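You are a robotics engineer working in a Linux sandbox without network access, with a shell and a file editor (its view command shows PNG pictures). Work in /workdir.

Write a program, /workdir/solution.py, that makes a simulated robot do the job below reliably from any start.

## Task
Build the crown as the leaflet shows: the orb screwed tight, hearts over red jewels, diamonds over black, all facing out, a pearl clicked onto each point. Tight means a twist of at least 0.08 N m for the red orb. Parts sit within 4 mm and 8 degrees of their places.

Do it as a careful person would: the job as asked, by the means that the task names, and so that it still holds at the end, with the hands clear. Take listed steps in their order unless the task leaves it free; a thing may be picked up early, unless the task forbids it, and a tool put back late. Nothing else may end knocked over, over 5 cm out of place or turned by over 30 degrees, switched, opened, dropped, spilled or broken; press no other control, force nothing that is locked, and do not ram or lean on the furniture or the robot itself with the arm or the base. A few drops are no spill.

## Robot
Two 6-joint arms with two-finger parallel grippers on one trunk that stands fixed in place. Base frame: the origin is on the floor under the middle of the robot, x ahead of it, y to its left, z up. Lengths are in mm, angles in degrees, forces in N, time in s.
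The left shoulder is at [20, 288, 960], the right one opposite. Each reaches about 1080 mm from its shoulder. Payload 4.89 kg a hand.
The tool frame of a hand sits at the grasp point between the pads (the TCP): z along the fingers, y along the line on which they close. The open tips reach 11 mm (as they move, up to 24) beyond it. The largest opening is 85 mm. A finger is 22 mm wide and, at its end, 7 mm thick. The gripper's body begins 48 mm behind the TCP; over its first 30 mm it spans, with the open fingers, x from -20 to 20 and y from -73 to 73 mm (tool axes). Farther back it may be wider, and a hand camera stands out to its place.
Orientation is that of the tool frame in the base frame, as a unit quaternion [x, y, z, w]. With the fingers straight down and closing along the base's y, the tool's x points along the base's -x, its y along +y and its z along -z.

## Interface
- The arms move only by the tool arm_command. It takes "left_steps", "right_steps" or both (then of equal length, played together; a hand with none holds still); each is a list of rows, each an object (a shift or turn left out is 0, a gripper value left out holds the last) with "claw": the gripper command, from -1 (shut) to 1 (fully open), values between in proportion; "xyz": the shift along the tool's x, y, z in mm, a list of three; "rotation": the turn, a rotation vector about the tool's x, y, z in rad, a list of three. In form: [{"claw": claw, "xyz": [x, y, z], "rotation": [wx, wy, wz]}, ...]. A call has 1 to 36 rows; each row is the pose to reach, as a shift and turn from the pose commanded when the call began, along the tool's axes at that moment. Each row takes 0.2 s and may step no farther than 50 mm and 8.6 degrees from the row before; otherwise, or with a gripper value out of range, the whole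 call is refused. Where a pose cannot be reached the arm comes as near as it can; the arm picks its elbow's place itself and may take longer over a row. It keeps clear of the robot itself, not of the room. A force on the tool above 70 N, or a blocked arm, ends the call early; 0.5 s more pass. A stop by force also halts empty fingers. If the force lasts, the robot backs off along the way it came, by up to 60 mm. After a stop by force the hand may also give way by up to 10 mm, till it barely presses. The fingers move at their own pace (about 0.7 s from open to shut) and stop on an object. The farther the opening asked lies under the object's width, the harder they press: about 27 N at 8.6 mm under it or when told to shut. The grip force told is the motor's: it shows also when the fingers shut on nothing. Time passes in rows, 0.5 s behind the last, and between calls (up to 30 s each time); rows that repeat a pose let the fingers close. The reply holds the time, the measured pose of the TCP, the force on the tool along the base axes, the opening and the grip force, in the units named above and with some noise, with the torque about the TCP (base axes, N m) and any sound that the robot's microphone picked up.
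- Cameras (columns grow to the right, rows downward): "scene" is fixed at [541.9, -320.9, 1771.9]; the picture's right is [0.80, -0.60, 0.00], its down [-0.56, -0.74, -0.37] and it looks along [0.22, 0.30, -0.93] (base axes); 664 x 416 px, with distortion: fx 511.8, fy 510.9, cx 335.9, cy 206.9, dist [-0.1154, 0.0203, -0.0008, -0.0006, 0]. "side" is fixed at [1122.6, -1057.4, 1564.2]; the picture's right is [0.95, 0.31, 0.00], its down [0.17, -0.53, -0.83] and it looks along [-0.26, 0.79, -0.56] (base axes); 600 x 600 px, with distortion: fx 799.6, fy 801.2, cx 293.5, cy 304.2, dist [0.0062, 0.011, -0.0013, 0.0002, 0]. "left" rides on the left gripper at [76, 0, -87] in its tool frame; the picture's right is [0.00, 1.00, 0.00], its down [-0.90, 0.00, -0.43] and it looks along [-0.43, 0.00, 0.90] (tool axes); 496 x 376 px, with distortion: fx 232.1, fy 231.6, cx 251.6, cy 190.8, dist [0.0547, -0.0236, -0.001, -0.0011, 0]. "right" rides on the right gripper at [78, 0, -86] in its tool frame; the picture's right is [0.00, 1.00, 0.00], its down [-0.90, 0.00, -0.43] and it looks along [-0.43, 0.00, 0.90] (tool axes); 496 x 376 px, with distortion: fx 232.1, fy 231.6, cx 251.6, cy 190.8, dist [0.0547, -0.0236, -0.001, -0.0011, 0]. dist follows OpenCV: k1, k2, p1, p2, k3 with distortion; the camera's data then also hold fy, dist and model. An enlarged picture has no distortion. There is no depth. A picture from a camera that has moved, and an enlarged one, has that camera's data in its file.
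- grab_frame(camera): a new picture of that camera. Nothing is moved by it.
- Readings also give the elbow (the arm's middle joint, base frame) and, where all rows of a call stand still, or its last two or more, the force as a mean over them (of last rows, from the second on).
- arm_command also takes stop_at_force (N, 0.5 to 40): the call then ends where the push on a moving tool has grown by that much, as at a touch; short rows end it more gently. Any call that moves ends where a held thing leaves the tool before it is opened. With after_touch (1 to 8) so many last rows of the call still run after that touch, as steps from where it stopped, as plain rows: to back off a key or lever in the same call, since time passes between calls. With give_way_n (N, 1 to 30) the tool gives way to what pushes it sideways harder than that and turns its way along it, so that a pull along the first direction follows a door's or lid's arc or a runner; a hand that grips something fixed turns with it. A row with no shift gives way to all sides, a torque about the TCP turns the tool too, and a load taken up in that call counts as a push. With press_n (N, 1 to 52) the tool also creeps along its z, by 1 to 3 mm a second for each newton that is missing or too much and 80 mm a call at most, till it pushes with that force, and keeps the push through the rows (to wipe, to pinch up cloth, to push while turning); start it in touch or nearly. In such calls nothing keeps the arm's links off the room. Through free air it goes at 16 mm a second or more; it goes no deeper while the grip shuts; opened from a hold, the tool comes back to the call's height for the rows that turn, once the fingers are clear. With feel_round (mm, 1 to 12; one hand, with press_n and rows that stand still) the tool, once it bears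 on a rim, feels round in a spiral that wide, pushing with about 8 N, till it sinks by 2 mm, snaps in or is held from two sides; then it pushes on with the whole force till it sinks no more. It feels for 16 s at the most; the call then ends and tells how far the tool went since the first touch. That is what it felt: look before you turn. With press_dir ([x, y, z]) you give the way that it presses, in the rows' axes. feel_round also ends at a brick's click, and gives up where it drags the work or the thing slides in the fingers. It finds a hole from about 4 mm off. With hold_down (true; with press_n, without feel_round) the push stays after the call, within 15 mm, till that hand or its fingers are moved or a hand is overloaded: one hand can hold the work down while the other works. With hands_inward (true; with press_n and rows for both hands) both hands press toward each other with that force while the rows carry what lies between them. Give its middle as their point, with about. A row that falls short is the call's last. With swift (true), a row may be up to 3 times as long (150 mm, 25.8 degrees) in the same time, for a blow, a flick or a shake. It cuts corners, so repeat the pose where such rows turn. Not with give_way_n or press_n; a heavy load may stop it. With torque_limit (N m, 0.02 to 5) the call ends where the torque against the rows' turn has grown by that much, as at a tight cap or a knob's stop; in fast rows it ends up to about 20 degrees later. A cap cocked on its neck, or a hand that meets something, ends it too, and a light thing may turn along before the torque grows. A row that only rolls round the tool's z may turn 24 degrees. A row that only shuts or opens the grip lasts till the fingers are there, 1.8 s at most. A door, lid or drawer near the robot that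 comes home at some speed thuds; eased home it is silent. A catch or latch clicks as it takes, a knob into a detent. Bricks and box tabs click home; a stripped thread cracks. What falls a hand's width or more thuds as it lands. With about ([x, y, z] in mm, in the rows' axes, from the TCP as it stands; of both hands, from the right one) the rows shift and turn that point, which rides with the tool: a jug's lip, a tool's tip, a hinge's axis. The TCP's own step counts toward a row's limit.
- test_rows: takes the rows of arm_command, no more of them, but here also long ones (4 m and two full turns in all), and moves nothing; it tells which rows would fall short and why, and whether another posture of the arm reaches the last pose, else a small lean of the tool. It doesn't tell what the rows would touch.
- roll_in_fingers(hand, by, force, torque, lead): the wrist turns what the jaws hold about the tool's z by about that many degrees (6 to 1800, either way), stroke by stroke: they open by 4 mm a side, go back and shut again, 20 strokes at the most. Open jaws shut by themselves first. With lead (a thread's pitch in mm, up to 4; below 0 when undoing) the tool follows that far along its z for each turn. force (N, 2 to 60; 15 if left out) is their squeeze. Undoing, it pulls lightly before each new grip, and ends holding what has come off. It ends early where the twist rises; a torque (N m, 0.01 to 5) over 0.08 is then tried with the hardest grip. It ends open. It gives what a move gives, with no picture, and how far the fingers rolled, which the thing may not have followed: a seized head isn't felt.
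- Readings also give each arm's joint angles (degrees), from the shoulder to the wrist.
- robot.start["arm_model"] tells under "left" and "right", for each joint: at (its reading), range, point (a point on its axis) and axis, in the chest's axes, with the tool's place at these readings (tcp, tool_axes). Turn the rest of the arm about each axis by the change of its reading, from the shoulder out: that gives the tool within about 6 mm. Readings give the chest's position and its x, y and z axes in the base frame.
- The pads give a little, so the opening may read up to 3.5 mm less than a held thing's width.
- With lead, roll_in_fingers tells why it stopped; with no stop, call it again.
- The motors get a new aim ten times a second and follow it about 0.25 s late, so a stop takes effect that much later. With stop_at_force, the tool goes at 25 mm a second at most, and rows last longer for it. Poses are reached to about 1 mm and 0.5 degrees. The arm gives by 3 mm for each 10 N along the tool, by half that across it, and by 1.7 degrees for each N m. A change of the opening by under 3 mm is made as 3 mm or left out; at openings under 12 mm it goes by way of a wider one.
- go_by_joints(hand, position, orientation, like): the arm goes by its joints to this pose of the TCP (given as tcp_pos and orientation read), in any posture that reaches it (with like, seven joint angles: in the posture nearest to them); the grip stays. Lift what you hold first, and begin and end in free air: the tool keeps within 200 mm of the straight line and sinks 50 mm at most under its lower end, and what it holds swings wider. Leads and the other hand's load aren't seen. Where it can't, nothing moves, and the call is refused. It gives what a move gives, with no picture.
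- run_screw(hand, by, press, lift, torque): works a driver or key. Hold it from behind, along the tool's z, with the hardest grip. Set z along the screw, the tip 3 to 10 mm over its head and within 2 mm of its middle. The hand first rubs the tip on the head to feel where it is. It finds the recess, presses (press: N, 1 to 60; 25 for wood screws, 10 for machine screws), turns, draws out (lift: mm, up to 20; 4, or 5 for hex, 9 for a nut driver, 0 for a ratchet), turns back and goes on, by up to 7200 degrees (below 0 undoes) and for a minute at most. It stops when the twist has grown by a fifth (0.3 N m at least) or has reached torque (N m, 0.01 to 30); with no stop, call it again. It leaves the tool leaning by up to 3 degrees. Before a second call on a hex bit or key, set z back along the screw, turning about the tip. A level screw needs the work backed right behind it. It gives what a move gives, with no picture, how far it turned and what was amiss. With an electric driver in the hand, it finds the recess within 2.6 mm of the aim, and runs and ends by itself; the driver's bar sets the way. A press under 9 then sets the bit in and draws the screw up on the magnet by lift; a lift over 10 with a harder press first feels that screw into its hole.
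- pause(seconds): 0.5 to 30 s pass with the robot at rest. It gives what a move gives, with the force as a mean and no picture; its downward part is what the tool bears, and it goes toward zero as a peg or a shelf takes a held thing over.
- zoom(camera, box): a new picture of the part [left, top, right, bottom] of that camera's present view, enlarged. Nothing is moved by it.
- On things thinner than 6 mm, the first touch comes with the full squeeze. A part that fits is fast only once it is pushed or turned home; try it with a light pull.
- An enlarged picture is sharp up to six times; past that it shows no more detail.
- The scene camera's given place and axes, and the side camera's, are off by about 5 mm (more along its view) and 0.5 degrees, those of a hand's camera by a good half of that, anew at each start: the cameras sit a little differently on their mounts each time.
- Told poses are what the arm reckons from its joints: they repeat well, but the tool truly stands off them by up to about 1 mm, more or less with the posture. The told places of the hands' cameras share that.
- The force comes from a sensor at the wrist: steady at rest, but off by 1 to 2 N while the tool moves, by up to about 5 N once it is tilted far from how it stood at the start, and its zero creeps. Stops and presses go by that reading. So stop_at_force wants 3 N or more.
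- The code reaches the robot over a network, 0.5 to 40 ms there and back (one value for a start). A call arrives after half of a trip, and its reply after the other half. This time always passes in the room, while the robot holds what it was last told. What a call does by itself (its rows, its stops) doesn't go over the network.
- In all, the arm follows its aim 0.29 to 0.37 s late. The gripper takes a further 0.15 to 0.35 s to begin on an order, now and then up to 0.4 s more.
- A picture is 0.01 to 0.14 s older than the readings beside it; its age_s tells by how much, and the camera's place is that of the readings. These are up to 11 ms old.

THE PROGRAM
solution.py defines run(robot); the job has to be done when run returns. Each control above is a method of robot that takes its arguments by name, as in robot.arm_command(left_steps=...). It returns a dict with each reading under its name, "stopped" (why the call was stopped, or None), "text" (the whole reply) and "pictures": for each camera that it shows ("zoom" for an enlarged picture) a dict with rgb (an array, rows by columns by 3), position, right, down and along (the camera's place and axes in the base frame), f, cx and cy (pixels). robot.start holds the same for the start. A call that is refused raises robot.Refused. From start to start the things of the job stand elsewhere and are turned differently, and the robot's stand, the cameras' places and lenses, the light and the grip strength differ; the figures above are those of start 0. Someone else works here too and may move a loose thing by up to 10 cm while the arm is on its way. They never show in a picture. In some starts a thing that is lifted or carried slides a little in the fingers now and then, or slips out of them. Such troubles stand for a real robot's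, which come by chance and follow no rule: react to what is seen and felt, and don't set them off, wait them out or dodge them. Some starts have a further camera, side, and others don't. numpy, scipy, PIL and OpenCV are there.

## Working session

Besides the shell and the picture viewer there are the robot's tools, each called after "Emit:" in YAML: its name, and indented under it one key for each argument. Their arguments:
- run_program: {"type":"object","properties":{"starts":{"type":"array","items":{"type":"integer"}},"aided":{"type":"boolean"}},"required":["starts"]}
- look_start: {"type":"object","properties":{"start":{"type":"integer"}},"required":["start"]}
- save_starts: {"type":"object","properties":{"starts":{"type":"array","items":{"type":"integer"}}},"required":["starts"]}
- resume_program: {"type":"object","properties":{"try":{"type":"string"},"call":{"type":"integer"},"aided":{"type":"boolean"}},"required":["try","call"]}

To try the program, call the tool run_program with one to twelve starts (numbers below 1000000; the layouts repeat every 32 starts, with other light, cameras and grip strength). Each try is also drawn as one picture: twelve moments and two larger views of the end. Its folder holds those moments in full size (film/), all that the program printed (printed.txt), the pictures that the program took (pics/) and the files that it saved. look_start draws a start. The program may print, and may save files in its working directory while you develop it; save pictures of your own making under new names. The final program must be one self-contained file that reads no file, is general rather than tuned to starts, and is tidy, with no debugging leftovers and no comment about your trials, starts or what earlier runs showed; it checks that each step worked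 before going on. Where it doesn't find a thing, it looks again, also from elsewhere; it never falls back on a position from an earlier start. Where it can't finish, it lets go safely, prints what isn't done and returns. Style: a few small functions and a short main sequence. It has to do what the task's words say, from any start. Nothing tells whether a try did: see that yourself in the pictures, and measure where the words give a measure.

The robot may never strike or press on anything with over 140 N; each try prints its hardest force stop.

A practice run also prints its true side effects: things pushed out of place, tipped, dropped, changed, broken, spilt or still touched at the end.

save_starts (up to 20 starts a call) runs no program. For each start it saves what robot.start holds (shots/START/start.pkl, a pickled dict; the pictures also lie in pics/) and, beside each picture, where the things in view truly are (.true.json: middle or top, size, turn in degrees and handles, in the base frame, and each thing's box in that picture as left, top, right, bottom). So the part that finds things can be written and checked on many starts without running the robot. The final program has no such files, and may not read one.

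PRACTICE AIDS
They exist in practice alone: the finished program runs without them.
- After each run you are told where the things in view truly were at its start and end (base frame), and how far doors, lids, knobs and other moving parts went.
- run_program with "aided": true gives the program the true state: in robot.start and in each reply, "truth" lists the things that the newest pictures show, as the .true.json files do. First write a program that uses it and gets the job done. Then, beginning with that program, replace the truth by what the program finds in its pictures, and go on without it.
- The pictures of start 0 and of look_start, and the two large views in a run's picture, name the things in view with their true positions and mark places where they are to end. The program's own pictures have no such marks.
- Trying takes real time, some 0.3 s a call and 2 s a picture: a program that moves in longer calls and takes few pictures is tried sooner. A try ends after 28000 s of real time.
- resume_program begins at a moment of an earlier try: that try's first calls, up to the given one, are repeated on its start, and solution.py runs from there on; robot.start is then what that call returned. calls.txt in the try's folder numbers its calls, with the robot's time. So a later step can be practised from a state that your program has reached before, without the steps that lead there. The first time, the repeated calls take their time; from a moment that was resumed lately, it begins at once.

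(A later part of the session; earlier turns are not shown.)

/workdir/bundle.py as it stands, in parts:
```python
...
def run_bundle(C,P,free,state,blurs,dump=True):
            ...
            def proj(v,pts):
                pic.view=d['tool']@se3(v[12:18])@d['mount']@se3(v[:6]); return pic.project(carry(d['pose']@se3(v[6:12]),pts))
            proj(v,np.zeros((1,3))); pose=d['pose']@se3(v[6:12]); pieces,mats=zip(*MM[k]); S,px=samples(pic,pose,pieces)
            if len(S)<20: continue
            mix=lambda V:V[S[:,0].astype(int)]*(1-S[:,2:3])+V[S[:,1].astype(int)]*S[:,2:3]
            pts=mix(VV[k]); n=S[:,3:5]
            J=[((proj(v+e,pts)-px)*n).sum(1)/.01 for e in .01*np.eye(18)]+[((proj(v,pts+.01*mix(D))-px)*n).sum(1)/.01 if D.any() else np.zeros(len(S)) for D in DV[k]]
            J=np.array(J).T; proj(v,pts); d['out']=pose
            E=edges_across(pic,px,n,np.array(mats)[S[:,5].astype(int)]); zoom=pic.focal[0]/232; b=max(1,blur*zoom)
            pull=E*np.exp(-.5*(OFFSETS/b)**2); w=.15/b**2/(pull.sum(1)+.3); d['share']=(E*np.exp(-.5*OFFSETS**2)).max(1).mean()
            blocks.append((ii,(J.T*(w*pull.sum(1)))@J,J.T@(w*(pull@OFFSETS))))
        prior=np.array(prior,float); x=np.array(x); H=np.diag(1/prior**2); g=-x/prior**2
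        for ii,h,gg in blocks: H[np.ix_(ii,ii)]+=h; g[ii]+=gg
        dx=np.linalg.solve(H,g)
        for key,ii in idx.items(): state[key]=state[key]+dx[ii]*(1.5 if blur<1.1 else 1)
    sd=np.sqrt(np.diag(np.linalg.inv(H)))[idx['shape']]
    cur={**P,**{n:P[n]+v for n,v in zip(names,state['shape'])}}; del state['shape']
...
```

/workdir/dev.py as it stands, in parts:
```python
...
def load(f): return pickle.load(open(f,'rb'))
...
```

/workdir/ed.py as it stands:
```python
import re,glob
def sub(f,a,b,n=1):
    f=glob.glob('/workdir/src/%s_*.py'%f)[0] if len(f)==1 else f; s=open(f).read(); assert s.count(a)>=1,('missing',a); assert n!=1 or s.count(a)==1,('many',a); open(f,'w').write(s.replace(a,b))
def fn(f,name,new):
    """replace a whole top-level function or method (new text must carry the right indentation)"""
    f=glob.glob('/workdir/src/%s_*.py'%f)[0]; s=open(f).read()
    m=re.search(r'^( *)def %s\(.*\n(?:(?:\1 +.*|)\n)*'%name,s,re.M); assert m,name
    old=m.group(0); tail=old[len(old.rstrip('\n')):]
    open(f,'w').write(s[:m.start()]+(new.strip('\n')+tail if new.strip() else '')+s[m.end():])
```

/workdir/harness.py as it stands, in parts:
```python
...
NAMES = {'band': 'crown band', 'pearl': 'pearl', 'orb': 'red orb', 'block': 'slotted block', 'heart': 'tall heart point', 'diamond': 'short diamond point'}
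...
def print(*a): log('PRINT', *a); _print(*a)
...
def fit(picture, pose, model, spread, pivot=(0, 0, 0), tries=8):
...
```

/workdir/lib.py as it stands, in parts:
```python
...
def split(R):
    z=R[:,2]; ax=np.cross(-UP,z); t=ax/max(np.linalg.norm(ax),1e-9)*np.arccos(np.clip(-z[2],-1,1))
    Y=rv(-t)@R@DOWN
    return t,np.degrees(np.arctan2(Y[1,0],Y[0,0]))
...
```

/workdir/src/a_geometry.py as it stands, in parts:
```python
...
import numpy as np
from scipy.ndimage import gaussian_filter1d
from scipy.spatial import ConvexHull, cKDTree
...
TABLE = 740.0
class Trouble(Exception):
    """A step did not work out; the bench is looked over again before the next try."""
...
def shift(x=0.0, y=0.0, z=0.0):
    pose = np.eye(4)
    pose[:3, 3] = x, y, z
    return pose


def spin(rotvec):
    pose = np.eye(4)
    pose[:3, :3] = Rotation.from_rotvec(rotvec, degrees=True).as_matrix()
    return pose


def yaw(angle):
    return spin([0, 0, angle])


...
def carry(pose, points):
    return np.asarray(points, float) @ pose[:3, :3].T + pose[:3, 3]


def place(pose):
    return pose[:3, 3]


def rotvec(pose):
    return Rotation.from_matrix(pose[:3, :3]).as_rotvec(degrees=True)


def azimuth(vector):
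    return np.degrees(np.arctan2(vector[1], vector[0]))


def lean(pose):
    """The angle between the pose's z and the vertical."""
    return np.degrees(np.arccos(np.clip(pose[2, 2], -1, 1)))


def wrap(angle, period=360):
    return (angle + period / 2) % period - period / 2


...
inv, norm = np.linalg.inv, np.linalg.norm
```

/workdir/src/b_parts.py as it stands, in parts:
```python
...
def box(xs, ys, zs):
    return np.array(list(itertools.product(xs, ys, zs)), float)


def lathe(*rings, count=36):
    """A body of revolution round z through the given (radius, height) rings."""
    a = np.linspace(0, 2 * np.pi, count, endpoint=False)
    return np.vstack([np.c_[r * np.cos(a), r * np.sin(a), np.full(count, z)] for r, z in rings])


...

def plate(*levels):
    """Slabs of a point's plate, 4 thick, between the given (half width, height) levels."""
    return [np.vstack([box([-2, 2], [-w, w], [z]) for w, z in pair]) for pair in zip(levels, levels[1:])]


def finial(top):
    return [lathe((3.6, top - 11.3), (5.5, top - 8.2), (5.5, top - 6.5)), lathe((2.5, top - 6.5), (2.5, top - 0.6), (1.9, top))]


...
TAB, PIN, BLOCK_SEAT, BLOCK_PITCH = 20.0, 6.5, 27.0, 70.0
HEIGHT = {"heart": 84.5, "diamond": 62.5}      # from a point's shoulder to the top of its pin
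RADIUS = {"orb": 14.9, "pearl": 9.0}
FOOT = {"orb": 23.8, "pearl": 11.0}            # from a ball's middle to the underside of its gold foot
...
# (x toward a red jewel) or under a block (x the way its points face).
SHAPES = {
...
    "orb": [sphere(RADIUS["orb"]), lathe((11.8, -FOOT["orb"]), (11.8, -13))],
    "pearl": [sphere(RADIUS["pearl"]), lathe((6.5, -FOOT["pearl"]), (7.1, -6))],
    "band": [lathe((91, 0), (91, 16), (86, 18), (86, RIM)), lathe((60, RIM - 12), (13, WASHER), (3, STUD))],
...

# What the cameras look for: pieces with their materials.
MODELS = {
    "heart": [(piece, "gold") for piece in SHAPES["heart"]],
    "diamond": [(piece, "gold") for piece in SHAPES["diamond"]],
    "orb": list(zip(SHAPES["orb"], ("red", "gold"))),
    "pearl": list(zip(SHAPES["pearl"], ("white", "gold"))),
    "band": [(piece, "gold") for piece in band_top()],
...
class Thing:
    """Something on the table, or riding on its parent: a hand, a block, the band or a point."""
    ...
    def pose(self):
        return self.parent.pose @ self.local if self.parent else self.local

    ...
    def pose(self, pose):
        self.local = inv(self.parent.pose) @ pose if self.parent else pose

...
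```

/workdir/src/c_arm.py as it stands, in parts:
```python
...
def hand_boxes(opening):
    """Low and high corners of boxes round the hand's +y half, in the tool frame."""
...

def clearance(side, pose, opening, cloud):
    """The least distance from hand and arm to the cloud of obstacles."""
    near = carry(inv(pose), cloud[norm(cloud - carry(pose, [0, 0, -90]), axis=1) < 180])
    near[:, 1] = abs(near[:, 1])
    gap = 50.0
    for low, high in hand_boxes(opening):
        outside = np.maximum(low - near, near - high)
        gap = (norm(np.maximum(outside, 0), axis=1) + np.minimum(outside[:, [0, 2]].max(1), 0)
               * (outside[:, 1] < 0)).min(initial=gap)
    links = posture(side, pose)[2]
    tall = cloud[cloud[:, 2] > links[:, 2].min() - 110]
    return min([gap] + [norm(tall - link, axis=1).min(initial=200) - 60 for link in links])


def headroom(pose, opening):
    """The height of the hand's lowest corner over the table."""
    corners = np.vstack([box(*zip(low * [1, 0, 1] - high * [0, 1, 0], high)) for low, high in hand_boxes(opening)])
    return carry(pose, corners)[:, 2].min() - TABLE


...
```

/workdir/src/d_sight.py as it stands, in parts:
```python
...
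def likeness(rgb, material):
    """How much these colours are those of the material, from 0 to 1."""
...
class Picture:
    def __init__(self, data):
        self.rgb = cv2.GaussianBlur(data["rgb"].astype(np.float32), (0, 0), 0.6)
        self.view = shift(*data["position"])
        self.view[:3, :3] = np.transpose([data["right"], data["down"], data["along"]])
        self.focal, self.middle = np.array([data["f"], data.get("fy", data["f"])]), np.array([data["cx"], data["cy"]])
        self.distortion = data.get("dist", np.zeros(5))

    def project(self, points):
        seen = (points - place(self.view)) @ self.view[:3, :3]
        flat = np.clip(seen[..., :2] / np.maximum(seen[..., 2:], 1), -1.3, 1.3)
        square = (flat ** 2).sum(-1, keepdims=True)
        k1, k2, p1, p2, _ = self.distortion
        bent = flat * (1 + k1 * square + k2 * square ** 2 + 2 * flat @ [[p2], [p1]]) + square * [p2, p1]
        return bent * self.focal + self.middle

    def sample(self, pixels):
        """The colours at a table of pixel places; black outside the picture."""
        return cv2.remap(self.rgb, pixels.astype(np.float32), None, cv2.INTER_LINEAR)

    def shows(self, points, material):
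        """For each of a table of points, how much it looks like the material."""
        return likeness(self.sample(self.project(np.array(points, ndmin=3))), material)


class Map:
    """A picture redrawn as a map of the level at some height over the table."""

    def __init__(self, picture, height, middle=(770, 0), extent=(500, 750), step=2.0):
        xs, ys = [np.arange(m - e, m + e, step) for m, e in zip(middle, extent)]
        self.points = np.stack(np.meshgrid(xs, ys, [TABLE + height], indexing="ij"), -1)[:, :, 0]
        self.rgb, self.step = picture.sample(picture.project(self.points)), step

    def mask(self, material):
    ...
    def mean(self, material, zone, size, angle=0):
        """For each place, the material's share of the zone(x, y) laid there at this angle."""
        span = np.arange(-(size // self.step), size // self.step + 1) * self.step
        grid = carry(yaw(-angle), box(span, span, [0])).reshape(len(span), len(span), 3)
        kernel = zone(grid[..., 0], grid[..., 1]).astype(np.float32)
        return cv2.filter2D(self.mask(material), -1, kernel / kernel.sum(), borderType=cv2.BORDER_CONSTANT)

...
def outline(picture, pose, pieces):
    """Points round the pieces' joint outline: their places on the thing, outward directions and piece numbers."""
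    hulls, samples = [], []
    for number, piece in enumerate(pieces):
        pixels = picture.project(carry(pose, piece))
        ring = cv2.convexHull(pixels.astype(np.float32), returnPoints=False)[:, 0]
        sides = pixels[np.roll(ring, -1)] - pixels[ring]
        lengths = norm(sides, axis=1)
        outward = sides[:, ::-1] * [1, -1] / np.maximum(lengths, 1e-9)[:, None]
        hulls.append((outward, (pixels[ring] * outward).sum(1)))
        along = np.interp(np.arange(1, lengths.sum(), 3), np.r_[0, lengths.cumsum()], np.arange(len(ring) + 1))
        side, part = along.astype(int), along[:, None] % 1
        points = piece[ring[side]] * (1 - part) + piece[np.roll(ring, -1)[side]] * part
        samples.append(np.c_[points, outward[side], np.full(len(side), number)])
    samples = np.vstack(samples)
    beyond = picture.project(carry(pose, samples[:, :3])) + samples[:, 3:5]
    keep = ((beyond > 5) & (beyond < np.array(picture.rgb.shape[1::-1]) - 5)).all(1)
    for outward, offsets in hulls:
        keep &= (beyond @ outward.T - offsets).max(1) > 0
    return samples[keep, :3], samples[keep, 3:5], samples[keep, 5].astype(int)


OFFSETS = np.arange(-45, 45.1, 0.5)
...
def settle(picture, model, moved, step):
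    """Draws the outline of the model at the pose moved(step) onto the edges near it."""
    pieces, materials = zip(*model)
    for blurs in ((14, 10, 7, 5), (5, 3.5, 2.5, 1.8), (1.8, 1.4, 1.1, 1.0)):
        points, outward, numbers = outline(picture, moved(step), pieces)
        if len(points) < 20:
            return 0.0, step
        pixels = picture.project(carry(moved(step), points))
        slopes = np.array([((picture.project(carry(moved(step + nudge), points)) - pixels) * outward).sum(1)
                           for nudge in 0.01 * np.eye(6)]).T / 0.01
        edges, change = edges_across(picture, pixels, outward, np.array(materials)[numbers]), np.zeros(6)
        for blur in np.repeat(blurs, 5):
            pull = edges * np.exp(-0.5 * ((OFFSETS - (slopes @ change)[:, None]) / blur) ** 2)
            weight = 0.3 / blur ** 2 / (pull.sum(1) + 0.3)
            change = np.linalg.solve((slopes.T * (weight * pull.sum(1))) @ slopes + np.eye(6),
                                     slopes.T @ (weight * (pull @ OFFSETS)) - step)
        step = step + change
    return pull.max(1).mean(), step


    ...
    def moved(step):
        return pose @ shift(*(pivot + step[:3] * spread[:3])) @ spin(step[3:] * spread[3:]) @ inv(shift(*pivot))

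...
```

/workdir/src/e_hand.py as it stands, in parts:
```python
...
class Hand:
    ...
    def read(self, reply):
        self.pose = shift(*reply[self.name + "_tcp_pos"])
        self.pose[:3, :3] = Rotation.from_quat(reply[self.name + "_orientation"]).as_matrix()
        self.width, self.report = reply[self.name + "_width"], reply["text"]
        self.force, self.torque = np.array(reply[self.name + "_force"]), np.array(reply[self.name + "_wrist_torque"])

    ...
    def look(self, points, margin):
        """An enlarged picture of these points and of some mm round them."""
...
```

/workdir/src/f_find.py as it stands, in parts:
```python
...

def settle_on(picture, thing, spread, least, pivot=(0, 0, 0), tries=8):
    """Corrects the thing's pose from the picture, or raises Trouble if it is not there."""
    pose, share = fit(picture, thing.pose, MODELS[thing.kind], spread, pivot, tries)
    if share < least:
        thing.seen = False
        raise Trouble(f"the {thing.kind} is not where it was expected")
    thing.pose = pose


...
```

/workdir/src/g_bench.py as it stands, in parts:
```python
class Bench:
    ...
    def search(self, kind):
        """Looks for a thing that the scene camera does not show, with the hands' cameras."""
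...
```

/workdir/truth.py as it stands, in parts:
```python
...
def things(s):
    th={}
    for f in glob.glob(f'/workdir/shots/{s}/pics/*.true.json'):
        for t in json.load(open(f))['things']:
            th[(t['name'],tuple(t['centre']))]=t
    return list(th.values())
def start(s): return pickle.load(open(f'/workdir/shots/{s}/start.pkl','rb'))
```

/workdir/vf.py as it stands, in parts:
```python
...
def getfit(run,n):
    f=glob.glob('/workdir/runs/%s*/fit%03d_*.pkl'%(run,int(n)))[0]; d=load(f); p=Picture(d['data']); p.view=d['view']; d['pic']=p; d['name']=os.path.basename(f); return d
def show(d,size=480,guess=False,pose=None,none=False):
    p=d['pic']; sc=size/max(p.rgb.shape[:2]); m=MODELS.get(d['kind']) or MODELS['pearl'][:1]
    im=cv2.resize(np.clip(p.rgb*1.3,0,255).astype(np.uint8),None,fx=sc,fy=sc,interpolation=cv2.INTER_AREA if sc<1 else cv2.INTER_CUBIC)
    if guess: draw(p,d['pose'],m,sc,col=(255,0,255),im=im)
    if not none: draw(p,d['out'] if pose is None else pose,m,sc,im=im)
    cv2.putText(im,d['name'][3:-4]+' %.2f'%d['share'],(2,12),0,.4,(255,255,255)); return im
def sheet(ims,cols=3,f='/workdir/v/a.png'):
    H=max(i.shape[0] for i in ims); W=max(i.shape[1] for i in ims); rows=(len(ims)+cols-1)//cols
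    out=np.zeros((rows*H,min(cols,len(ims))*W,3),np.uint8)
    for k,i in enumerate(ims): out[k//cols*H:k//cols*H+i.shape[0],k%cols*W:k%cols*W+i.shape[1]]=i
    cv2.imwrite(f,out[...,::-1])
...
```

View /workdir/v/a.png

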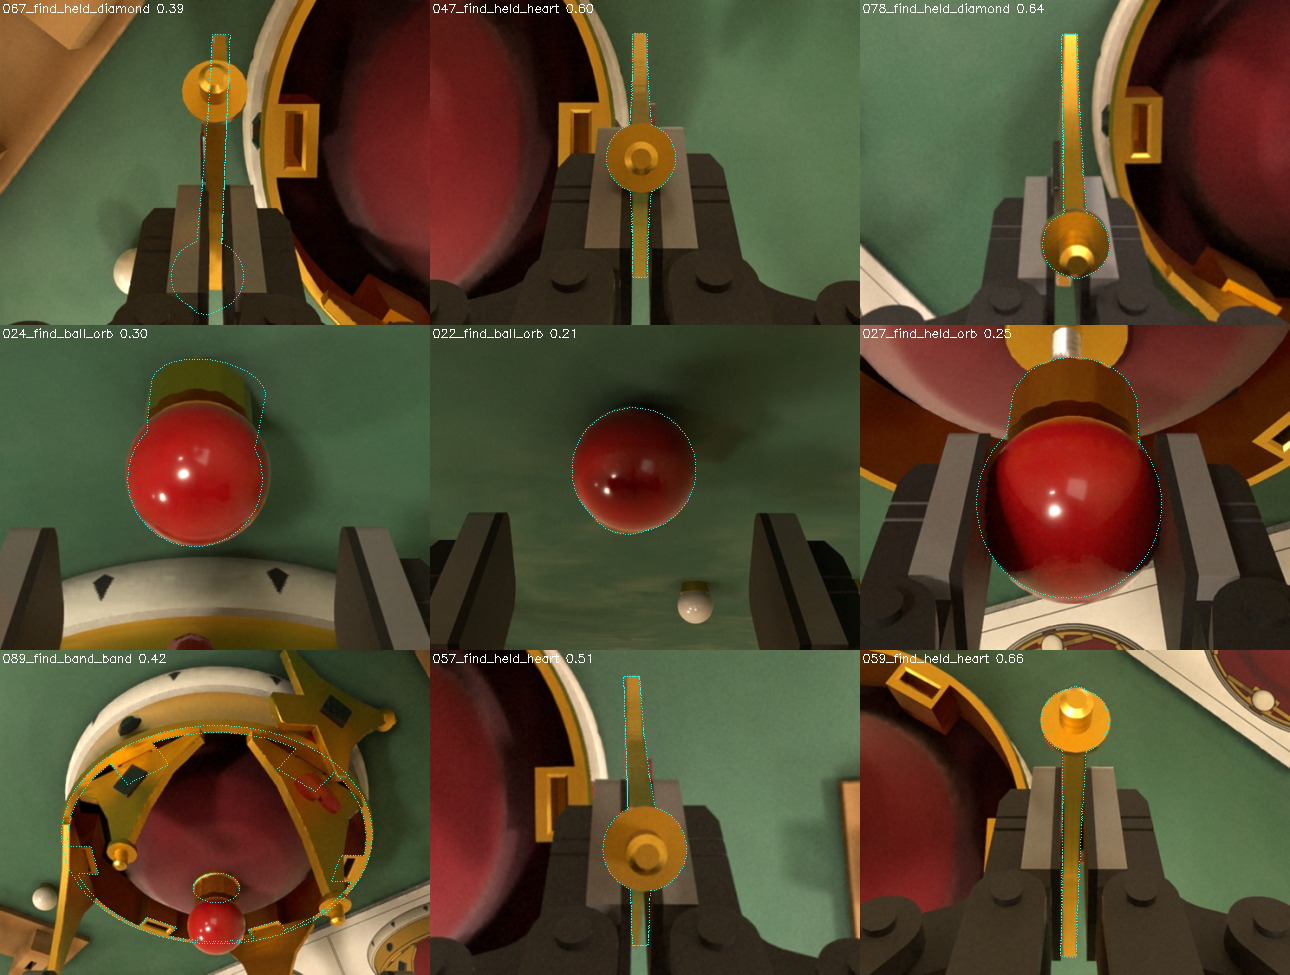

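```bash
cd /workdir; cat > tv.py <<'E'
# offline check of fit on the calibration views (bundle poses as truth)
from vf import *
if not os.path.exists('calset.pkl'):
    import b4
    pickle.dump([dict(data=d['data'],view=d['pic'].view,pose=d['out'],kind=d['kind'],slant=d['slant']) for d in b4.C],open('calset.pkl','wb'))
C=load('calset.pkl'); rng=np.random.default_rng(1); R=collections.defaultdict(list)
for d in C:
    p=Picture(d['data']); p.view=d['view']; k=d['kind']
    if k=='pads': continue
    sp=np.array({'band':(2,2,2,.3,.3,1),'orb':(3,3,3,5,5,5),'pearl':(3,3,3,.1,.1,.1)}.get(k,(2,2,2,2,2,2)),float)
    g=d['pose']@shift(*rng.normal(size=3)*sp[:3]*.5)@spin(rng.normal(size=3)*sp[3:]*.5)
    out,sh=fit(p,g,MODELS[k],sp,tries=3); mid=[0,0,{'band':46,'heart':40,'diamond':30}.get(k,0)]
    e=carry(out,mid)-carry(d['pose'],mid); ray=carry(out,mid)-place(p.view); ray/=norm(ray)
    sh0=fit(p,d['pose']@shift(0,60,0) if k!='band' else d['pose']@shift(0,100,0),MODELS[k],sp,tries=3)[1]
    R[k].append((sh,sh0,e@ray,norm(e-ray*(e@ray)),norm(rotvec(inv(d['pose'])@out))))
for k,v in R.items():
    v=np.array(v); print('%-8s share mean %.2f min %.2f | wrong mean %.2f max %.2f | depth %.2f sd %.2f | side rms %.2f max %.2f | rot %.2f'%(k,v[:,0].mean(),v[:,0].min(),v[:,1].mean(),v[:,1].max(),v[:,2].mean(),v[:,2].std(),np.sqrt((v[:,3]**2).mean()),v[:,3].max(),np.median(v[:,4])))
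E
export OMP_NUM_THREADS=1; python3 tv.py | tail -n 5
python3 - <<'E'
from ed import *
sub('a','from scipy.ndimage import gaussian_filter1d','from scipy.ndimage import gaussian_filter1d, maximum_filter1d')
fn('d','edges_across','''
def edges_across(picture, pixels, outward, materials, depth):
    """For each outline point and each of OFFSETS: how well an edge there suits the border of its material.

    The colours on the two sides of an edge are taken depth steps away from it.
    """
    strips = picture.sample(pixels[:, None] + OFFSETS[:, None] * outward[:, None])
    change = norm(gaussian_filter1d(strips, 2, axis=1, order=1), axis=-1)
    body = np.zeros_like(change)
    for material in set(materials):
        rows = materials == material
        body[rows] = likeness(strips[rows], material) * strips[rows].max(-1)
    inner, outer = np.roll(body, depth, axis=1), np.roll(body, -depth, axis=1)
    suits = np.clip(2 * (inner - outer) / (inner + outer + 20), 0, 1)
    peak = (change >= np.roll(change, 1, axis=1)) & (change > np.roll(change, -1, axis=1))
    foremost = change / (maximum_filter1d(change, 2 * depth, axis=1) + 0.01)
    return peak * foremost * change ** 2 / (change ** 2 + 1.5) * (0.1 + 0.9 * suits)
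''')
sub('d','''    pieces, materials = zip(*model)
''','''    pieces, materials = zip(*model)
    depth = int(np.clip(2 * picture.focal[0] / norm(place(moved(step)) - place(picture.view)), 5, 16))
''')
sub('d','np.array(materials)[numbers]), np.zeros(6)','np.array(materials)[numbers], depth), np.zeros(6)')
E
python3 tv.py
```

```text
band     share mean 0.76 min 0.60 | wrong mean 0.03 max 0.04 | depth 0.05 sd 0.05 | side rms 0.03 max 0.07 | rot 0.07
pearl    share mean 0.78 min 0.54 | wrong mean 0.00 max 0.00 | depth 0.28 sd 0.13 | side rms 0.01 max 0.02 | rot 0.08
heart    share mean 0.71 min 0.42 | wrong mean 0.13 max 0.36 | depth 0.34 sd 0.65 | side rms 0.27 max 0.59 | rot 0.66
diamond  share mean 0.69 min 0.51 | wrong mean 0.20 max 0.37 | depth -0.23 sd 0.95 | side rms 0.21 max 0.56 | rot 0.50
orb      share mean 0.37 min 0.23 | wrong mean 0.00 max 0.03 | depth 0.46 sd 1.61 | side rms 0.35 max 0.89 | rot 3.30
band     share mean 0.76 min 0.60 | wrong mean 0.03 max 0.05 | depth 0.06 sd 0.05 | side rms 0.03 max 0.06 | rot 0.07
pearl    share mean 0.85 min 0.63 | wrong mean 0.00 max 0.00 | depth 0.27 sd 0.13 | side rms 0.01 max 0.02 | rot 0.08
heart    share mean 0.74 min 0.40 | wrong mean 0.14 max 0.37 | depth 0.09 sd 0.76 | side rms 0.27 max 0.68 | rot 0.65
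diamond  share mean 0.69 min 0.38 | wrong mean 0.21 max 0.34 | depth -0.13 sd 0.92 | side rms 0.22 max 0.54 | rot 0.49
orb      share mean 0.68 min 0.39 | wrong mean 0.00 max 0.02 | depth -0.60 sd 0.59 | side rms 0.23 max 0.61 | rot 3.75
```

```bash
cd /workdir; cat > th.py <<'E'
from vf import *
MID={'heart':32.25,'diamond':21.25}; NAMES={'heart':'tall heart point','diamond':'short diamond point'}
def held(pat='016*'):
    D=[]
    for f in sorted(glob.glob('/workdir/runs/%s/fit*_find_held_[hd]*.pkl'%pat)):
        d=load(f); p=Picture(d['data']); p.view=d['view']; d['pic']=p; d['name']='   '+f.split('start')[1][:9]+'....'
        c=carry(d['out'],[0,0,MID[d['kind']]]); d['t']=min([t for t in d['truth'] if t['name']==NAMES[d['kind']]],key=lambda t:norm(t['centre']-c)); D.append(d)
    return D
def err(d,pose):
    t=d['t']; e=(carry(pose,[0,0,MID[d['kind']]])-t['centre'])@pose[:3,:3]; return np.r_[e,wrap(azimuth(pose[:3,0])-t['yaw']+90),lean(pose)-t['tilt']]
if __name__=='__main__':
    D=held(); print(len(D)); D=[d for d in D if 'start43' not in d['name']][:45]
    for sp in ((0.7,3,3,5,.7,.7),(1.5,3,3,5,2,2),(2,3,3,5,4,4)):
        E=np.array([err(d,fit(d['pic'],d['pose'],MODELS[d['kind']],sp,(0,0,25),4)[0]) for d in D]); ok=abs(E).max(1)<6
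        print(sp,ok.sum(),'mean',E[ok].mean(0),'rms',np.sqrt((E[ok]**2).mean(0)),'max',abs(E[ok]).max(0))
    rng=np.random.default_rng(0)
    for d in D[::2]:
        good,gs=fit(d['pic'],d['out'],MODELS[d['kind']],(1.5,3,3,5,2,2),(0,0,25),4)
        g=good@shift(0,rng.normal()*4,25+rng.uniform(0,18))@spin([rng.uniform(-30,30),0,0])@shift(z=-25)
        t0=time.time(); out,s=fit(d['pic'],g,MODELS[d['kind']],(1,5,10,18,1.5,1.5),(0,0,25),40)
        x=inv(good)@out; print(d['name'],d['kind'],'%.2f %.2f'%(gs,s),place(x),rotvec(x),err(d,out),'%.1f'%(time.time()-t0))
E
export OMP_NUM_THREADS=1; python3 th.py
```

```text
54
(0.7, 3, 3, 5, 0.7, 0.7) 44 mean [-0.47  0.11 -1.67  1.68 -0.97] rms [0.88 0.39 2.42 2.21 1.47] max [1.64 0.92 3.75 3.61 2.81]
(1.5, 3, 3, 5, 2, 2) 44 mean [-0.39  0.11 -1.65  1.35 -0.96] rms [0.8  0.38 2.42 1.85 1.39] max [1.5  0.89 3.76 2.89 2.81]
(2, 3, 3, 5, 4, 4) 44 mean [-0.38 -0.01 -1.12  1.35 -0.8 ] rms [0.78 0.46 1.91 1.87 1.19] max [1.44 0.9  3.76 2.92 2.59]
   41/fit038.... heart 0.81 0.81 [0.   0.01 0.03] [ 0.01 -0.01 -0.  ] [ 0.09  0.57  0.41  0.12 -0.06] 1.8
   41/fit050.... heart 0.63 0.64 [-0.   -0.01  0.  ] [-0.    0.    0.02] [ 0.33 -0.44  1.3   0.23  0.28] 1.8
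   41/fit062.... heart 0.68 0.71 [-0.26 10.31  1.94] [8.29 0.18 0.42] [ 0.76  6.05 -1.42 -1.29  7.79] 1.8
   41/fit072.... diamond 0.70 0.68 [-0.    0.02  0.07] [-0.   -0.   -0.06] [ 0.09  0.47  0.82 -0.23 -0.06] 1.8
   41/fit078.... diamond 0.67 0.67 [ 0.04  0.01 -0.01] [-0.01 -0.05  0.03] [-0.37  0.51  0.71 -0.22  0.27] 1.9
   41/fit084.... diamond 0.65 0.63 [0.03 0.06 0.1 ] [ 0.04 -0.03  0.05] [0.46 0.73 0.16 0.31 0.15] 2.0
   43/fit038.... heart 0.78 0.78 [ 0.   -0.03 -0.06] [-0.03 -0.   -0.01] [ 0.58 -0.6   0.49  0.46  0.36] 1.9
   43/fit048.... heart 0.60 0.60 [0.01 0.03 0.04] [ 0.   -0.01  0.05] [ 1.03 -0.25 -0.33  2.34 -0.22] 1.9
   43/fit054.... heart 0.59 0.59 [-0.01 -0.03  0.41] [-0.09 -0.    0.06] [ 1.04  0.26  0.48  2.34 -0.85] 2.1
   43/fit062.... diamond 0.83 0.84 [-0.02  0.16  0.84] [ 0.59 -0.01  0.04] [-0.45 -0.2  -2.02  0.85  0.93] 2.3
   43/fit070.... diamond 0.67 0.71 [-0.03  0.12 -0.31] [0.02 0.02 0.02] [ 0.02  0.52 -0.29  0.37 -0.21] 2.2
   43/fit078.... diamond 0.64 0.66 [ 0.16 -0.06  0.46] [ 0.12 -0.02 -0.37] [-0.82 -0.05 -3.25  2.15 -1.81] 2.3
   43/fit084.... diamond 0.60 0.66 [-1.62 10.35  3.61] [12.4   1.46  2.99] [-1.55  5.64 -1.79  4.77 10.25] 2.0
   43/fit090.... diamond 0.61 0.63 [0.32 7.23 3.  ] [ 9.09 -0.18 -0.91] [-0.84  4.43 -0.7   1.92  7.  ] 2.1
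   43/fit096.... diamond 0.68 0.69 [-0.    0.1   3.04] [1.91 0.2  0.04] [-1.42 -0.68 -0.14  2.   -0.48] 2.2
   43/fit102.... diamond 0.63 0.65 [-0.87 -0.03 -0.  ] [-0.    0.89  1.95] [-1.51 -0.06 -2.99  4.7  -1.01] 2.3
   43/fit108.... diamond 0.65 0.67 [-0.    0.1   2.61] [1.65 0.17 0.13] [-0.78 -0.46 -0.44  3.01 -0.74] 2.0
   43/fit114.... diamond 0.67 0.68 [ 0.01 -0.12  0.45] [ 0.02  0.1  -0.03] [-0.64 -0.47 -2.54  2.07 -1.53] 2.0
   43/fit120.... diamond 0.66 0.67 [0.01 0.1  3.12] [1.91 0.2  0.04] [-0.82 -0.69  0.38  2.58 -0.2 ] 2.2
   43/fit126.... diamond 0.62 0.64 [-0.42  1.52 -2.94] [1.09 0.37 0.8 ] [-0.49  1.05 -6.37  2.92 -0.78] 2.1
   43/fit132.... diamond 0.64 0.66 [0.1  6.3  1.67] [ 7.46  0.01 -0.5 ] [-1.18  3.33 -2.51  1.79  5.35] 2.2
   43/fit138.... diamond 0.65 0.67 [0.01 0.02 2.16] [1.27 0.15 0.06] [-1.01 -0.33 -0.65  2.29 -1.57] 2.1
   43/fit144.... diamond 0.65 0.68 [-0.03  0.02  2.05] [1.25 0.17 0.17] [-0.44 -0.67 -0.55  2.17 -0.88] 2.1
```

```bash
cd /workdir; python3 - <<'E'
from th import *
ims=[]
for n in (54,78,120):
    d=getfit('016_start43',n); im=show(d,1300); h,w=im.shape[:2]; px=d['pic'].project(carry(d['out'],[[0,0,0]]))[0]*1300/496
    ims.append(im[:,int(px[0])-170:int(px[0])+170]); print(d['pic'].focal, d['view'][:3,2], [t for t in d['truth'] if 'point' in t['name'] and t['centre'][2]>825], azimuth(d['out'][:3,0])+90, inv(d['view'])@d['out'])
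sheet(ims,3)
E
```

```text
[716.8 716.8] [ 0.07  0.05 -1.  ] [{'name': 'tall heart point', 'centre': [833.0, -180.0, 851.0], 'size': [66.0, 11.0, 105.0], 'yaw': 30.0, 'tilt': 1, 'foot_top_z': [799.0, 904.0]}] 32.2815052508215 [[  1.    -0.03  -0.01   4.4 ]
 [ -0.03  -1.    -0.08  24.29]
 [ -0.01   0.08  -1.   159.68]
 [  0.     0.     0.     1.  ]]
[586.5 586.5] [ 0.02  0.2  -0.98] [{'name': 'short diamond point', 'centre': [879.0, -96.0, 845.0], 'size': [66.0, 11.0, 83.0], 'yaw': 90.0, 'tilt': 2, 'foot_top_z': [802.0, 887.0]}] 92.25452050392721 [[ -1.     0.03  -0.03   5.98]
 [  0.02   0.98   0.2    9.19]
 [  0.03   0.2   -0.98 138.67]
 [  0.     0.     0.     1.  ]]
[586.5 586.5] [ 0.03  0.2  -0.98] [{'name': 'short diamond point', 'centre': [879.0, -96.0, 844.0], 'size': [66.0, 11.0, 83.0], 'yaw': 89.0, 'tilt': 2, 'foot_top_z': [801.0, 887.0]}] 91.80533755882655 [[ -1.     0.03  -0.03   5.96]
 [  0.02   0.98   0.2    9.17]
 [  0.03   0.2   -0.98 138.27]
 [  0.     0.     0.     1.  ]]
```

View /workdir/v/a.png

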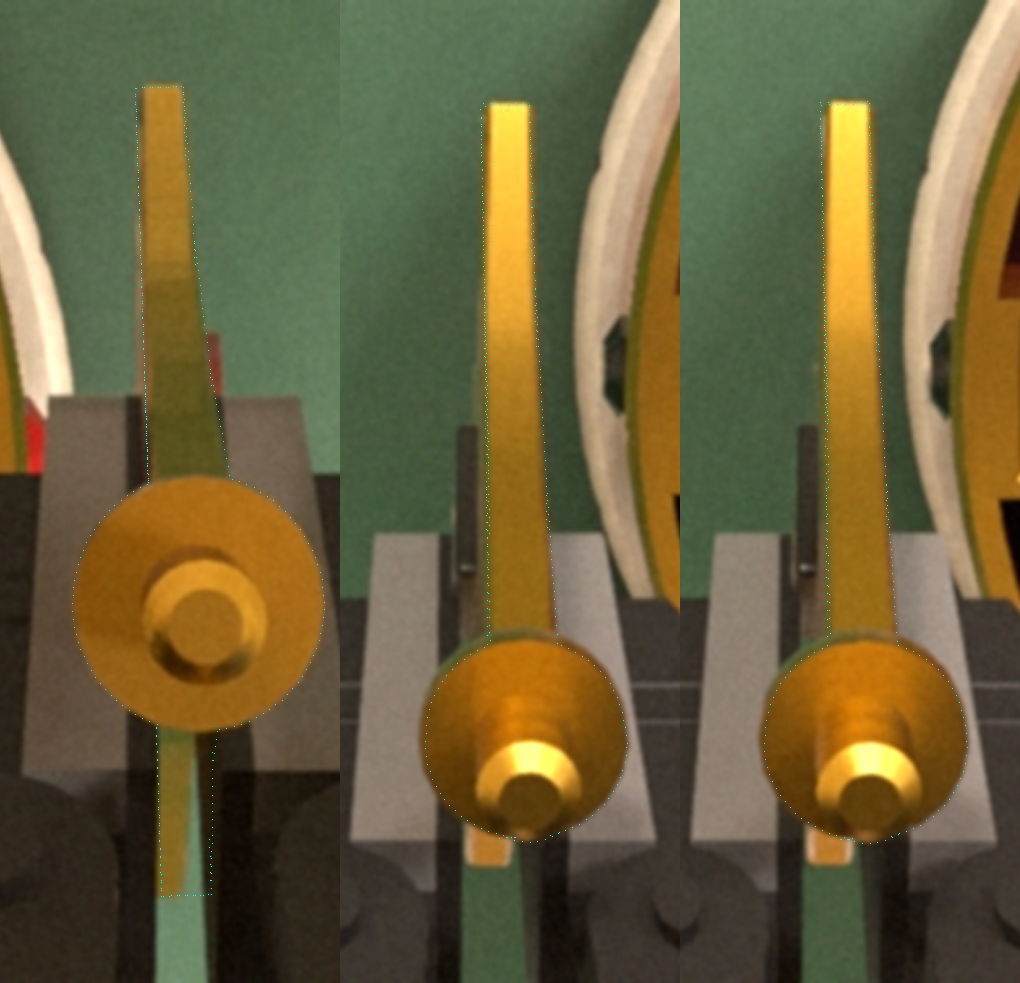

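```bash
cd /workdir; python3 - <<'E'
from ed import *
# ---- parts
sub('b','''SHAPES = {
    "heart": plate((32.8, 0), (32.8, 5.8), (19.2, 22), (9.6, 46.7), (3.6, 73.2)) + finial(HEIGHT["heart"]),
    "diamond": plate((32.8, 0), (32.8, 5.8), (19.2, 15), (8.9, 34.8), (3.6, 51.2)) + finial(HEIGHT["diamond"]),
''','''SHAPES = {
    "heart": plate(PROFILE["heart"]) + finial(HEIGHT["heart"]),
    "diamond": plate(PROFILE["diamond"]) + finial(HEIGHT["diamond"]),
''')
sub('b','def plate(*levels):','def plate(levels):')
sub('b','''RADIUS = {"orb"''','''PROFILE = {"heart": [(32.8, 0), (32.8, 5.8), (19.2, 22), (9.6, 46.7), (3.6, 73.2)],
           "diamond": [(32.8, 0), (32.8, 5.8), (19.2, 15), (8.9, 34.8), (3.6, 51.2)]}
RADIUS = {"orb"''')
sub('b','''# What the cameras look for''','''def point_top(kind):
    """The faces of a point that look up: the plate's two narrow edges and the finial."""
    levels = PROFILE[kind][1:]
    return [np.vstack([box([-2, 2], [side * w], [z]) for w, z in pair])
            for pair in zip(levels, levels[1:]) for side in (1, -1)] + finial(HEIGHT[kind])


# What the cameras look for''')
sub('b','''    "orb": list(zip(''','''    "held heart": [(piece, "gold") for piece in point_top("heart")],
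    "held diamond": [(piece, "gold") for piece in point_top("diamond")],
    "orb": list(zip(''')
# ---- sight
sub('d','''        self.distortion = data.get("dist", np.zeros(5))
''','''        self.distortion = data.get("dist", np.zeros(5))
        self.hidden = np.zeros(self.rgb.shape[:2], np.uint8)
''')
sub('d','''        return likeness(self.sample(self.project(np.array(points, ndmin=3))), material)
''','''        return likeness(self.sample(self.project(np.array(points, ndmin=3))), material)

    def hide(self, pose, pieces, margin=3):
        """Marks the pixels that these pieces cover as telling nothing about other things."""
        for piece in pieces:
            hull = cv2.convexHull(self.project(carry(pose, piece)).round().astype(np.int32))
            cv2.polylines(cv2.fillConvexPoly(self.hidden, hull, 1), [hull], True, 1, 2 * margin)

    def covers(self, pixels):
        return cv2.remap(self.hidden, np.array(pixels, np.float32, ndmin=3), None, cv2.INTER_NEAREST) > 0
''')
sub('d','''    for outward, offsets in hulls:
''','''    keep &= ~picture.covers(beyond)[0]
    for outward, offsets in hulls:
''')
sub('c','''def clearance(''','''def hand_pieces(opening):
    return [box(*zip(low, high)) * [1, side, 1] for low, high in hand_boxes(opening) for side in (1, -1)]


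def clearance(''')
sub('c','''    corners = np.vstack([box(*zip(low * [1, 0, 1] - high * [0, 1, 0], high)) for low, high in hand_boxes(opening)])
    return carry(pose, corners)[:, 2].min() - TABLE''','''    return carry(pose, np.vstack(hand_pieces(opening)))[:, 2].min() - TABLE''')
fn('f','settle_on','''
def settle_on(picture, thing, spread, least, pivot=(0, 0, 0), tries=8, model=None):
    """Corrects the thing's pose from the picture, or raises Trouble if it is not there."""
    pose, share = fit(picture, thing.pose, model or MODELS[thing.kind], spread, pivot, tries)
    if share < least:
        thing.seen = False
        raise Trouble(f"the {thing.kind} is not where it was expected")
    thing.pose = pose
''')
fn('f','find_held','''
def find_slide(picture, point):
    """How a point has slid and turned between the pads, roughly: by where its collar and its wings' ends show."""
    (wing, shoulder_top), collar = PROFILE[point.kind][1], HEIGHT[point.kind] - PIN
    ring = lathe((1, 0), count=12)
    gold = np.r_[ring * 4.4 + [0, 0, collar], box([-1, 1], [1.2 - wing, 3 - wing, wing - 3, wing - 1.2], [shoulder_top + 1.5])]
    bare = np.r_[ring[abs(ring[:, 0]) > 0.6] * 6.6 + [0, 0, collar - 1],
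                 box([-1, 1], [-1.2 - wing, -3 - wing, wing + 3, wing + 1.2], [shoulder_top / 2])]
    slides, options = box([0], np.arange(-16, 17), np.arange(-28, 8, 2)), []
    for turn in np.arange(-60, 61, 1.5):
        turned = shift(z=25) @ spin([turn, 0, 0]) @ shift(z=-25)
        marks = carry(point.pose, carry(turned, np.r_[gold, bare]) + slides[:, None])
        scores = picture.shows(marks, "gold") @ np.r_[np.ones(len(gold)), -np.ones(len(bare))]
        scores -= 0.05 * (norm(slides, axis=1) + abs(turn))
        options.append((scores.max(), shift(*slides[scores.argmax()]) @ turned))
    return max(options, key=lambda option: option[0])[1]


def find_held_point(hand):
    """The pads keep the plate flat, with or without its raised emblem between them, but it may slide."""
    point = hand.held
    point.pose = point.pose @ shift(carry(inv(point.local), [0, 0, 0])[0] - np.clip(hand.width / 2 - 2, 0, 1))
    picture = hand.look(carry(point.pose, np.vstack(SHAPES[point.kind])), 16)
    point.pose = point.pose @ find_slide(picture, point)
    settle_on(picture, point, (0.2, 1.5, 3, 2, 0.1, 0.1), 0.4, (0, 0, 25), 4, MODELS["held " + point.kind])
''')
E
cat > th2.py <<'E'
from th import *
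D=held(); rng=np.random.default_rng(0); E=[]
class H: pass
for d in D:
    t=d['t']; g=d['pose']
    # put the guess in the true plane (as the pads would), from the rounded truth, lateral left to the fit
    base=d['pose']@shift(z=25)@yaw(-wrap(azimuth(d['pose'][:3,0])-t['yaw']+90))@shift(z=-25)
    base=fit(d['pic'],base,MODELS['held '+d['kind']],(1.5,1,1,1,1,.5),(0,0,25),3)[0] if t['tilt']<8 else base
    res=[]
    for k in range(3):
        g=base if k==0 else base@shift(0,rng.normal()*4,25+rng.uniform(0,18))@spin([rng.uniform(-30,30),0,0])@shift(z=-25)
        th=Thing(d['kind'],g); t0=time.time(); r=g@find_slide(d['pic'],th); out,s=fit(d['pic'],r,MODELS['held '+d['kind']],(0.2,1.5,3,2,.1,.1),(0,0,25),4); res.append((s,err(d,out),err(d,r)))
    E+=[r[1] for r in res]
    if max(abs(r[1][[0,1,3,4]]).max() for r in res)>1.6 or t['tilt']>5: print(d['name'],d['kind'],*['%.2f %s'%r[:2] for r in res],'%.1f'%(time.time()-t0))
E=np.array(E); print(np.median(abs(E),0),np.percentile(abs(E),90,0))
E
export OMP_NUM_THREADS=1; python3 th2.py 2>&1 | cut -c1-170 | tail -n 30
```

```text
Traceback (most recent call last):
  File "/workdir/th2.py", line 1, in <module>
    from th import *
  File "/workdir/th.py", line 1, in <module>
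    from vf import *
  File "/workdir/vf.py", line 1, in <module>
    from dev import *
  File "/workdir/dev.py", line 2, in <module>
    exec(''.join(open(f).read() for f in sorted(glob.glob('/workdir/src/[a-z]_*.py'))))
    ~~~~^^^^^^^^^^^^^^^^^^^^^^^^^^^^^^^^^^^^^^^^^^^^^^^^^^^^^^^^^^^^^^^^^^^^^^^^^^^^^^^
  File "<string>", line 116, in <module>
NameError: name 'PROFILE' is not definedTraceback (most recent call last):
  File "<stdin>", line 11, in <module>
  File "/workdir/ed.py", line 3, in sub
    f=glob.glob('/workdir/src/%s_*.py'%f)[0] if len(f)==1 else f; s=open(f).read(); assert s.count(a)>=1,('missing',a); assert n!=1 or s.count(a)==1,('many',a); open(f,'w').write(s.replace(a,b))
                                                                                                                               ^^^^^^^^^^^^^^^^^^^^^
AssertionError: ('many', 'RADIUS = {"orb"')
```

```bash
cd /workdir; git init -q . 2>/dev/null; printf 'runs\nshots\npics\nv\n*.pkl\nstart0\n__pycache__\n' > .gitignore; cat > ed.py <<'E'
import re,glob
def path(f): return glob.glob('/workdir/src/%s_*.py'%f)[0] if len(f)==1 else f
def sub(f,a,b,n=1):
    f=path(f); s=open(f).read()
    if s.count(a)==0 or n==1 and s.count(a)>1: print('!! SKIPPED (%d found):'%s.count(a),a[:70]); return
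    open(f,'w').write(s.replace(a,b))
def fn(f,name,new):
    f=path(f); s=open(f).read()
    m=re.search(r'^( *)def %s\(.*\n(?:(?:\1 +.*|)\n)*'%name,s,re.M)
    if not m: print('!! NO FUNCTION',name); open('/workdir/lost_%s.txt'%name,'w').write(new); return
    old=m.group(0); tail=old[len(old.rstrip('\n')):]
    open(f,'w').write(s[:m.start()]+(new.strip('\n')+tail if new.strip() else '')+s[m.end():])
E
python3 - <<'E'
from ed import *
sub('b','''\nRADIUS = {"orb"''','''
PROFILE = {"heart": [(32.8, 0), (32.8, 5.8), (19.2, 22), (9.6, 46.7), (3.6, 73.2)],
           "diamond": [(32.8, 0), (32.8, 5.8), (19.2, 15), (8.9, 34.8), (3.6, 51.2)]}
RADIUS = {"orb"''')
sub('b','''# What the cameras look for''','''def point_top(kind):
    """The faces of a point that look up: the plate's two narrow edges and the finial."""
    levels = PROFILE[kind][1:]
    return [np.vstack([box([-2, 2], [side * w], [z]) for w, z in pair])
            for pair in zip(levels, levels[1:]) for side in (1, -1)] + finial(HEIGHT[kind])


# What the cameras look for''')
sub('b','''    "orb": list(zip(''','''    "held heart": [(piece, "gold") for piece in point_top("heart")],
    "held diamond": [(piece, "gold") for piece in point_top("diamond")],
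    "orb": list(zip(''')
sub('d','''        self.distortion = data.get("dist", np.zeros(5))
''','''        self.distortion = data.get("dist", np.zeros(5))
        self.hidden = np.zeros(self.rgb.shape[:2], np.uint8)
''')
sub('d','''        return likeness(self.sample(self.project(np.array(points, ndmin=3))), material)
''','''        return likeness(self.sample(self.project(np.array(points, ndmin=3))), material)

    def hide(self, pose, pieces, margin=3):
        """Marks the pixels that these pieces cover as telling nothing about other things."""
        for piece in pieces:
            hull = cv2.convexHull(self.project(carry(pose, piece)).round().astype(np.int32))
            cv2.polylines(cv2.fillConvexPoly(self.hidden, hull, 1), [hull], True, 1, 2 * margin)

    def covers(self, pixels):
        return cv2.remap(self.hidden, np.array(pixels, np.float32, ndmin=3), None, cv2.INTER_NEAREST) > 0
''')
sub('d','''    for outward, offsets in hulls:
''','''    keep &= ~picture.covers(beyond)[0]
    for outward, offsets in hulls:
''')
sub('c','''def clearance(''','''def hand_pieces(opening):
    return [box(*zip(low, high)) * [1, side, 1] for low, high in hand_boxes(opening) for side in (1, -1)]


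def clearance(''')
sub('c','''    corners = np.vstack([box(*zip(low * [1, 0, 1] - high * [0, 1, 0], high)) for low, high in hand_boxes(opening)])
    return carry(pose, corners)[:, 2].min() - TABLE''','''    return carry(pose, np.vstack(hand_pieces(opening)))[:, 2].min() - TABLE''')
fn('f','settle_on','''
def settle_on(picture, thing, spread, least, pivot=(0, 0, 0), tries=8, model=None):
    """Corrects the thing's pose from the picture, or raises Trouble if it is not there."""
    pose, share = fit(picture, thing.pose, model or MODELS[thing.kind], spread, pivot, tries)
    if share < least:
        thing.seen = False
        raise Trouble(f"the {thing.kind} is not where it was expected")
    thing.pose = pose
''')
fn('f','find_held','''
def find_slide(picture, point):
    """How a point has slid and turned between the pads, roughly: by where its collar and its wings' ends show."""
    (wing, shoulder_top), collar = PROFILE[point.kind][1], HEIGHT[point.kind] - PIN
    ring = lathe((1, 0), count=12)
    gold = np.r_[ring * 4.4 + [0, 0, collar], box([-1, 1], [1.2 - wing, 3 - wing, wing - 3, wing - 1.2], [shoulder_top + 1.5])]
    bare = np.r_[ring[abs(ring[:, 0]) > 0.6] * 6.6 + [0, 0, collar - 1],
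                 box([-1, 1], [-1.2 - wing, -3 - wing, wing + 3, wing + 1.2], [shoulder_top / 2])]
    slides, options = box([0], np.arange(-16, 17), np.arange(-28, 8, 2)), []
    for turn in np.arange(-60, 61, 1.5):
        turned = shift(z=25) @ spin([turn, 0, 0]) @ shift(z=-25)
        marks = carry(point.pose, carry(turned, np.r_[gold, bare]) + slides[:, None])
        scores = picture.shows(marks, "gold") @ np.r_[np.ones(len(gold)), -np.ones(len(bare))]
        scores -= 0.05 * (norm(slides, axis=1) + abs(turn))
        options.append((scores.max(), shift(*slides[scores.argmax()]) @ turned))
    return max(options, key=lambda option: option[0])[1]


def find_held_point(hand):
    """The pads keep the plate flat, with or without its raised emblem between them, but it may slide."""
    point = hand.held
    point.pose = point.pose @ shift(inv(point.local)[0, 3] - np.clip(hand.width / 2 - 2, 0, 1))
    picture = hand.look(carry(point.pose, np.vstack(SHAPES[point.kind])), 16)
    point.pose = point.pose @ find_slide(picture, point)
    settle_on(picture, point, (0.2, 1.5, 3, 2, 0.1, 0.1), 0.4, (0, 0, 25), 4, MODELS["held " + point.kind])
''')
E
export OMP_NUM_THREADS=1; python3 th2.py 2>&1 | cut -c1-170 | tail -n 30
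```

```text
   41/fit047.... heart 0.64 [0.82 0.05 0.92 0.4  0.01] 0.65 [ 0.82  0.06  0.86  0.4  -0.01] 0.47 [  0.9  -14.53  -1.57   0.5   18.62] 0.4
   41/fit067.... diamond 0.44 [-0.14  0.64  0.78  0.16 -0.32] 0.44 [-0.15  0.69  1.04  0.14 -0.38] 0.44 [-0.14  0.65  0.87  0.15 -0.35] 0.4
   43/fit057.... heart 0.64 [ 0.29  0.52  0.1   1.65 -0.35] 0.64 [ 0.28  0.54  0.12  1.66 -0.33] 0.64 [ 0.29  0.55  0.1   1.66 -0.33] 0.3
   43/fit093.... diamond 0.59 [-0.25  0.04 -2.91  0.25 -1.79] 0.58 [-0.13 -0.4  -0.71  0.24 -1.22] 0.58 [-0.26  0.01 -2.89  0.25 -1.77] 0.4
   43/fit123.... diamond 0.61 [-0.41 -0.11 -2.66  0.1  -2.01] 0.61 [-0.41 -0.12 -2.69  0.1  -2.02] 0.61 [-0.41 -0.13 -2.63  0.1  -2.02] 0.3
   43/fit138.... diamond 0.61 [-0.57  0.08 -2.75  0.07 -1.83] 0.61 [-0.49 -0.3  -1.02  0.06 -1.34] 0.62 [-0.57  0.02 -2.59  0.07 -1.82] 0.3
[0.34 0.37 0.73 0.17 0.35] [0.76 0.67 2.9  0.43 1.24]
```

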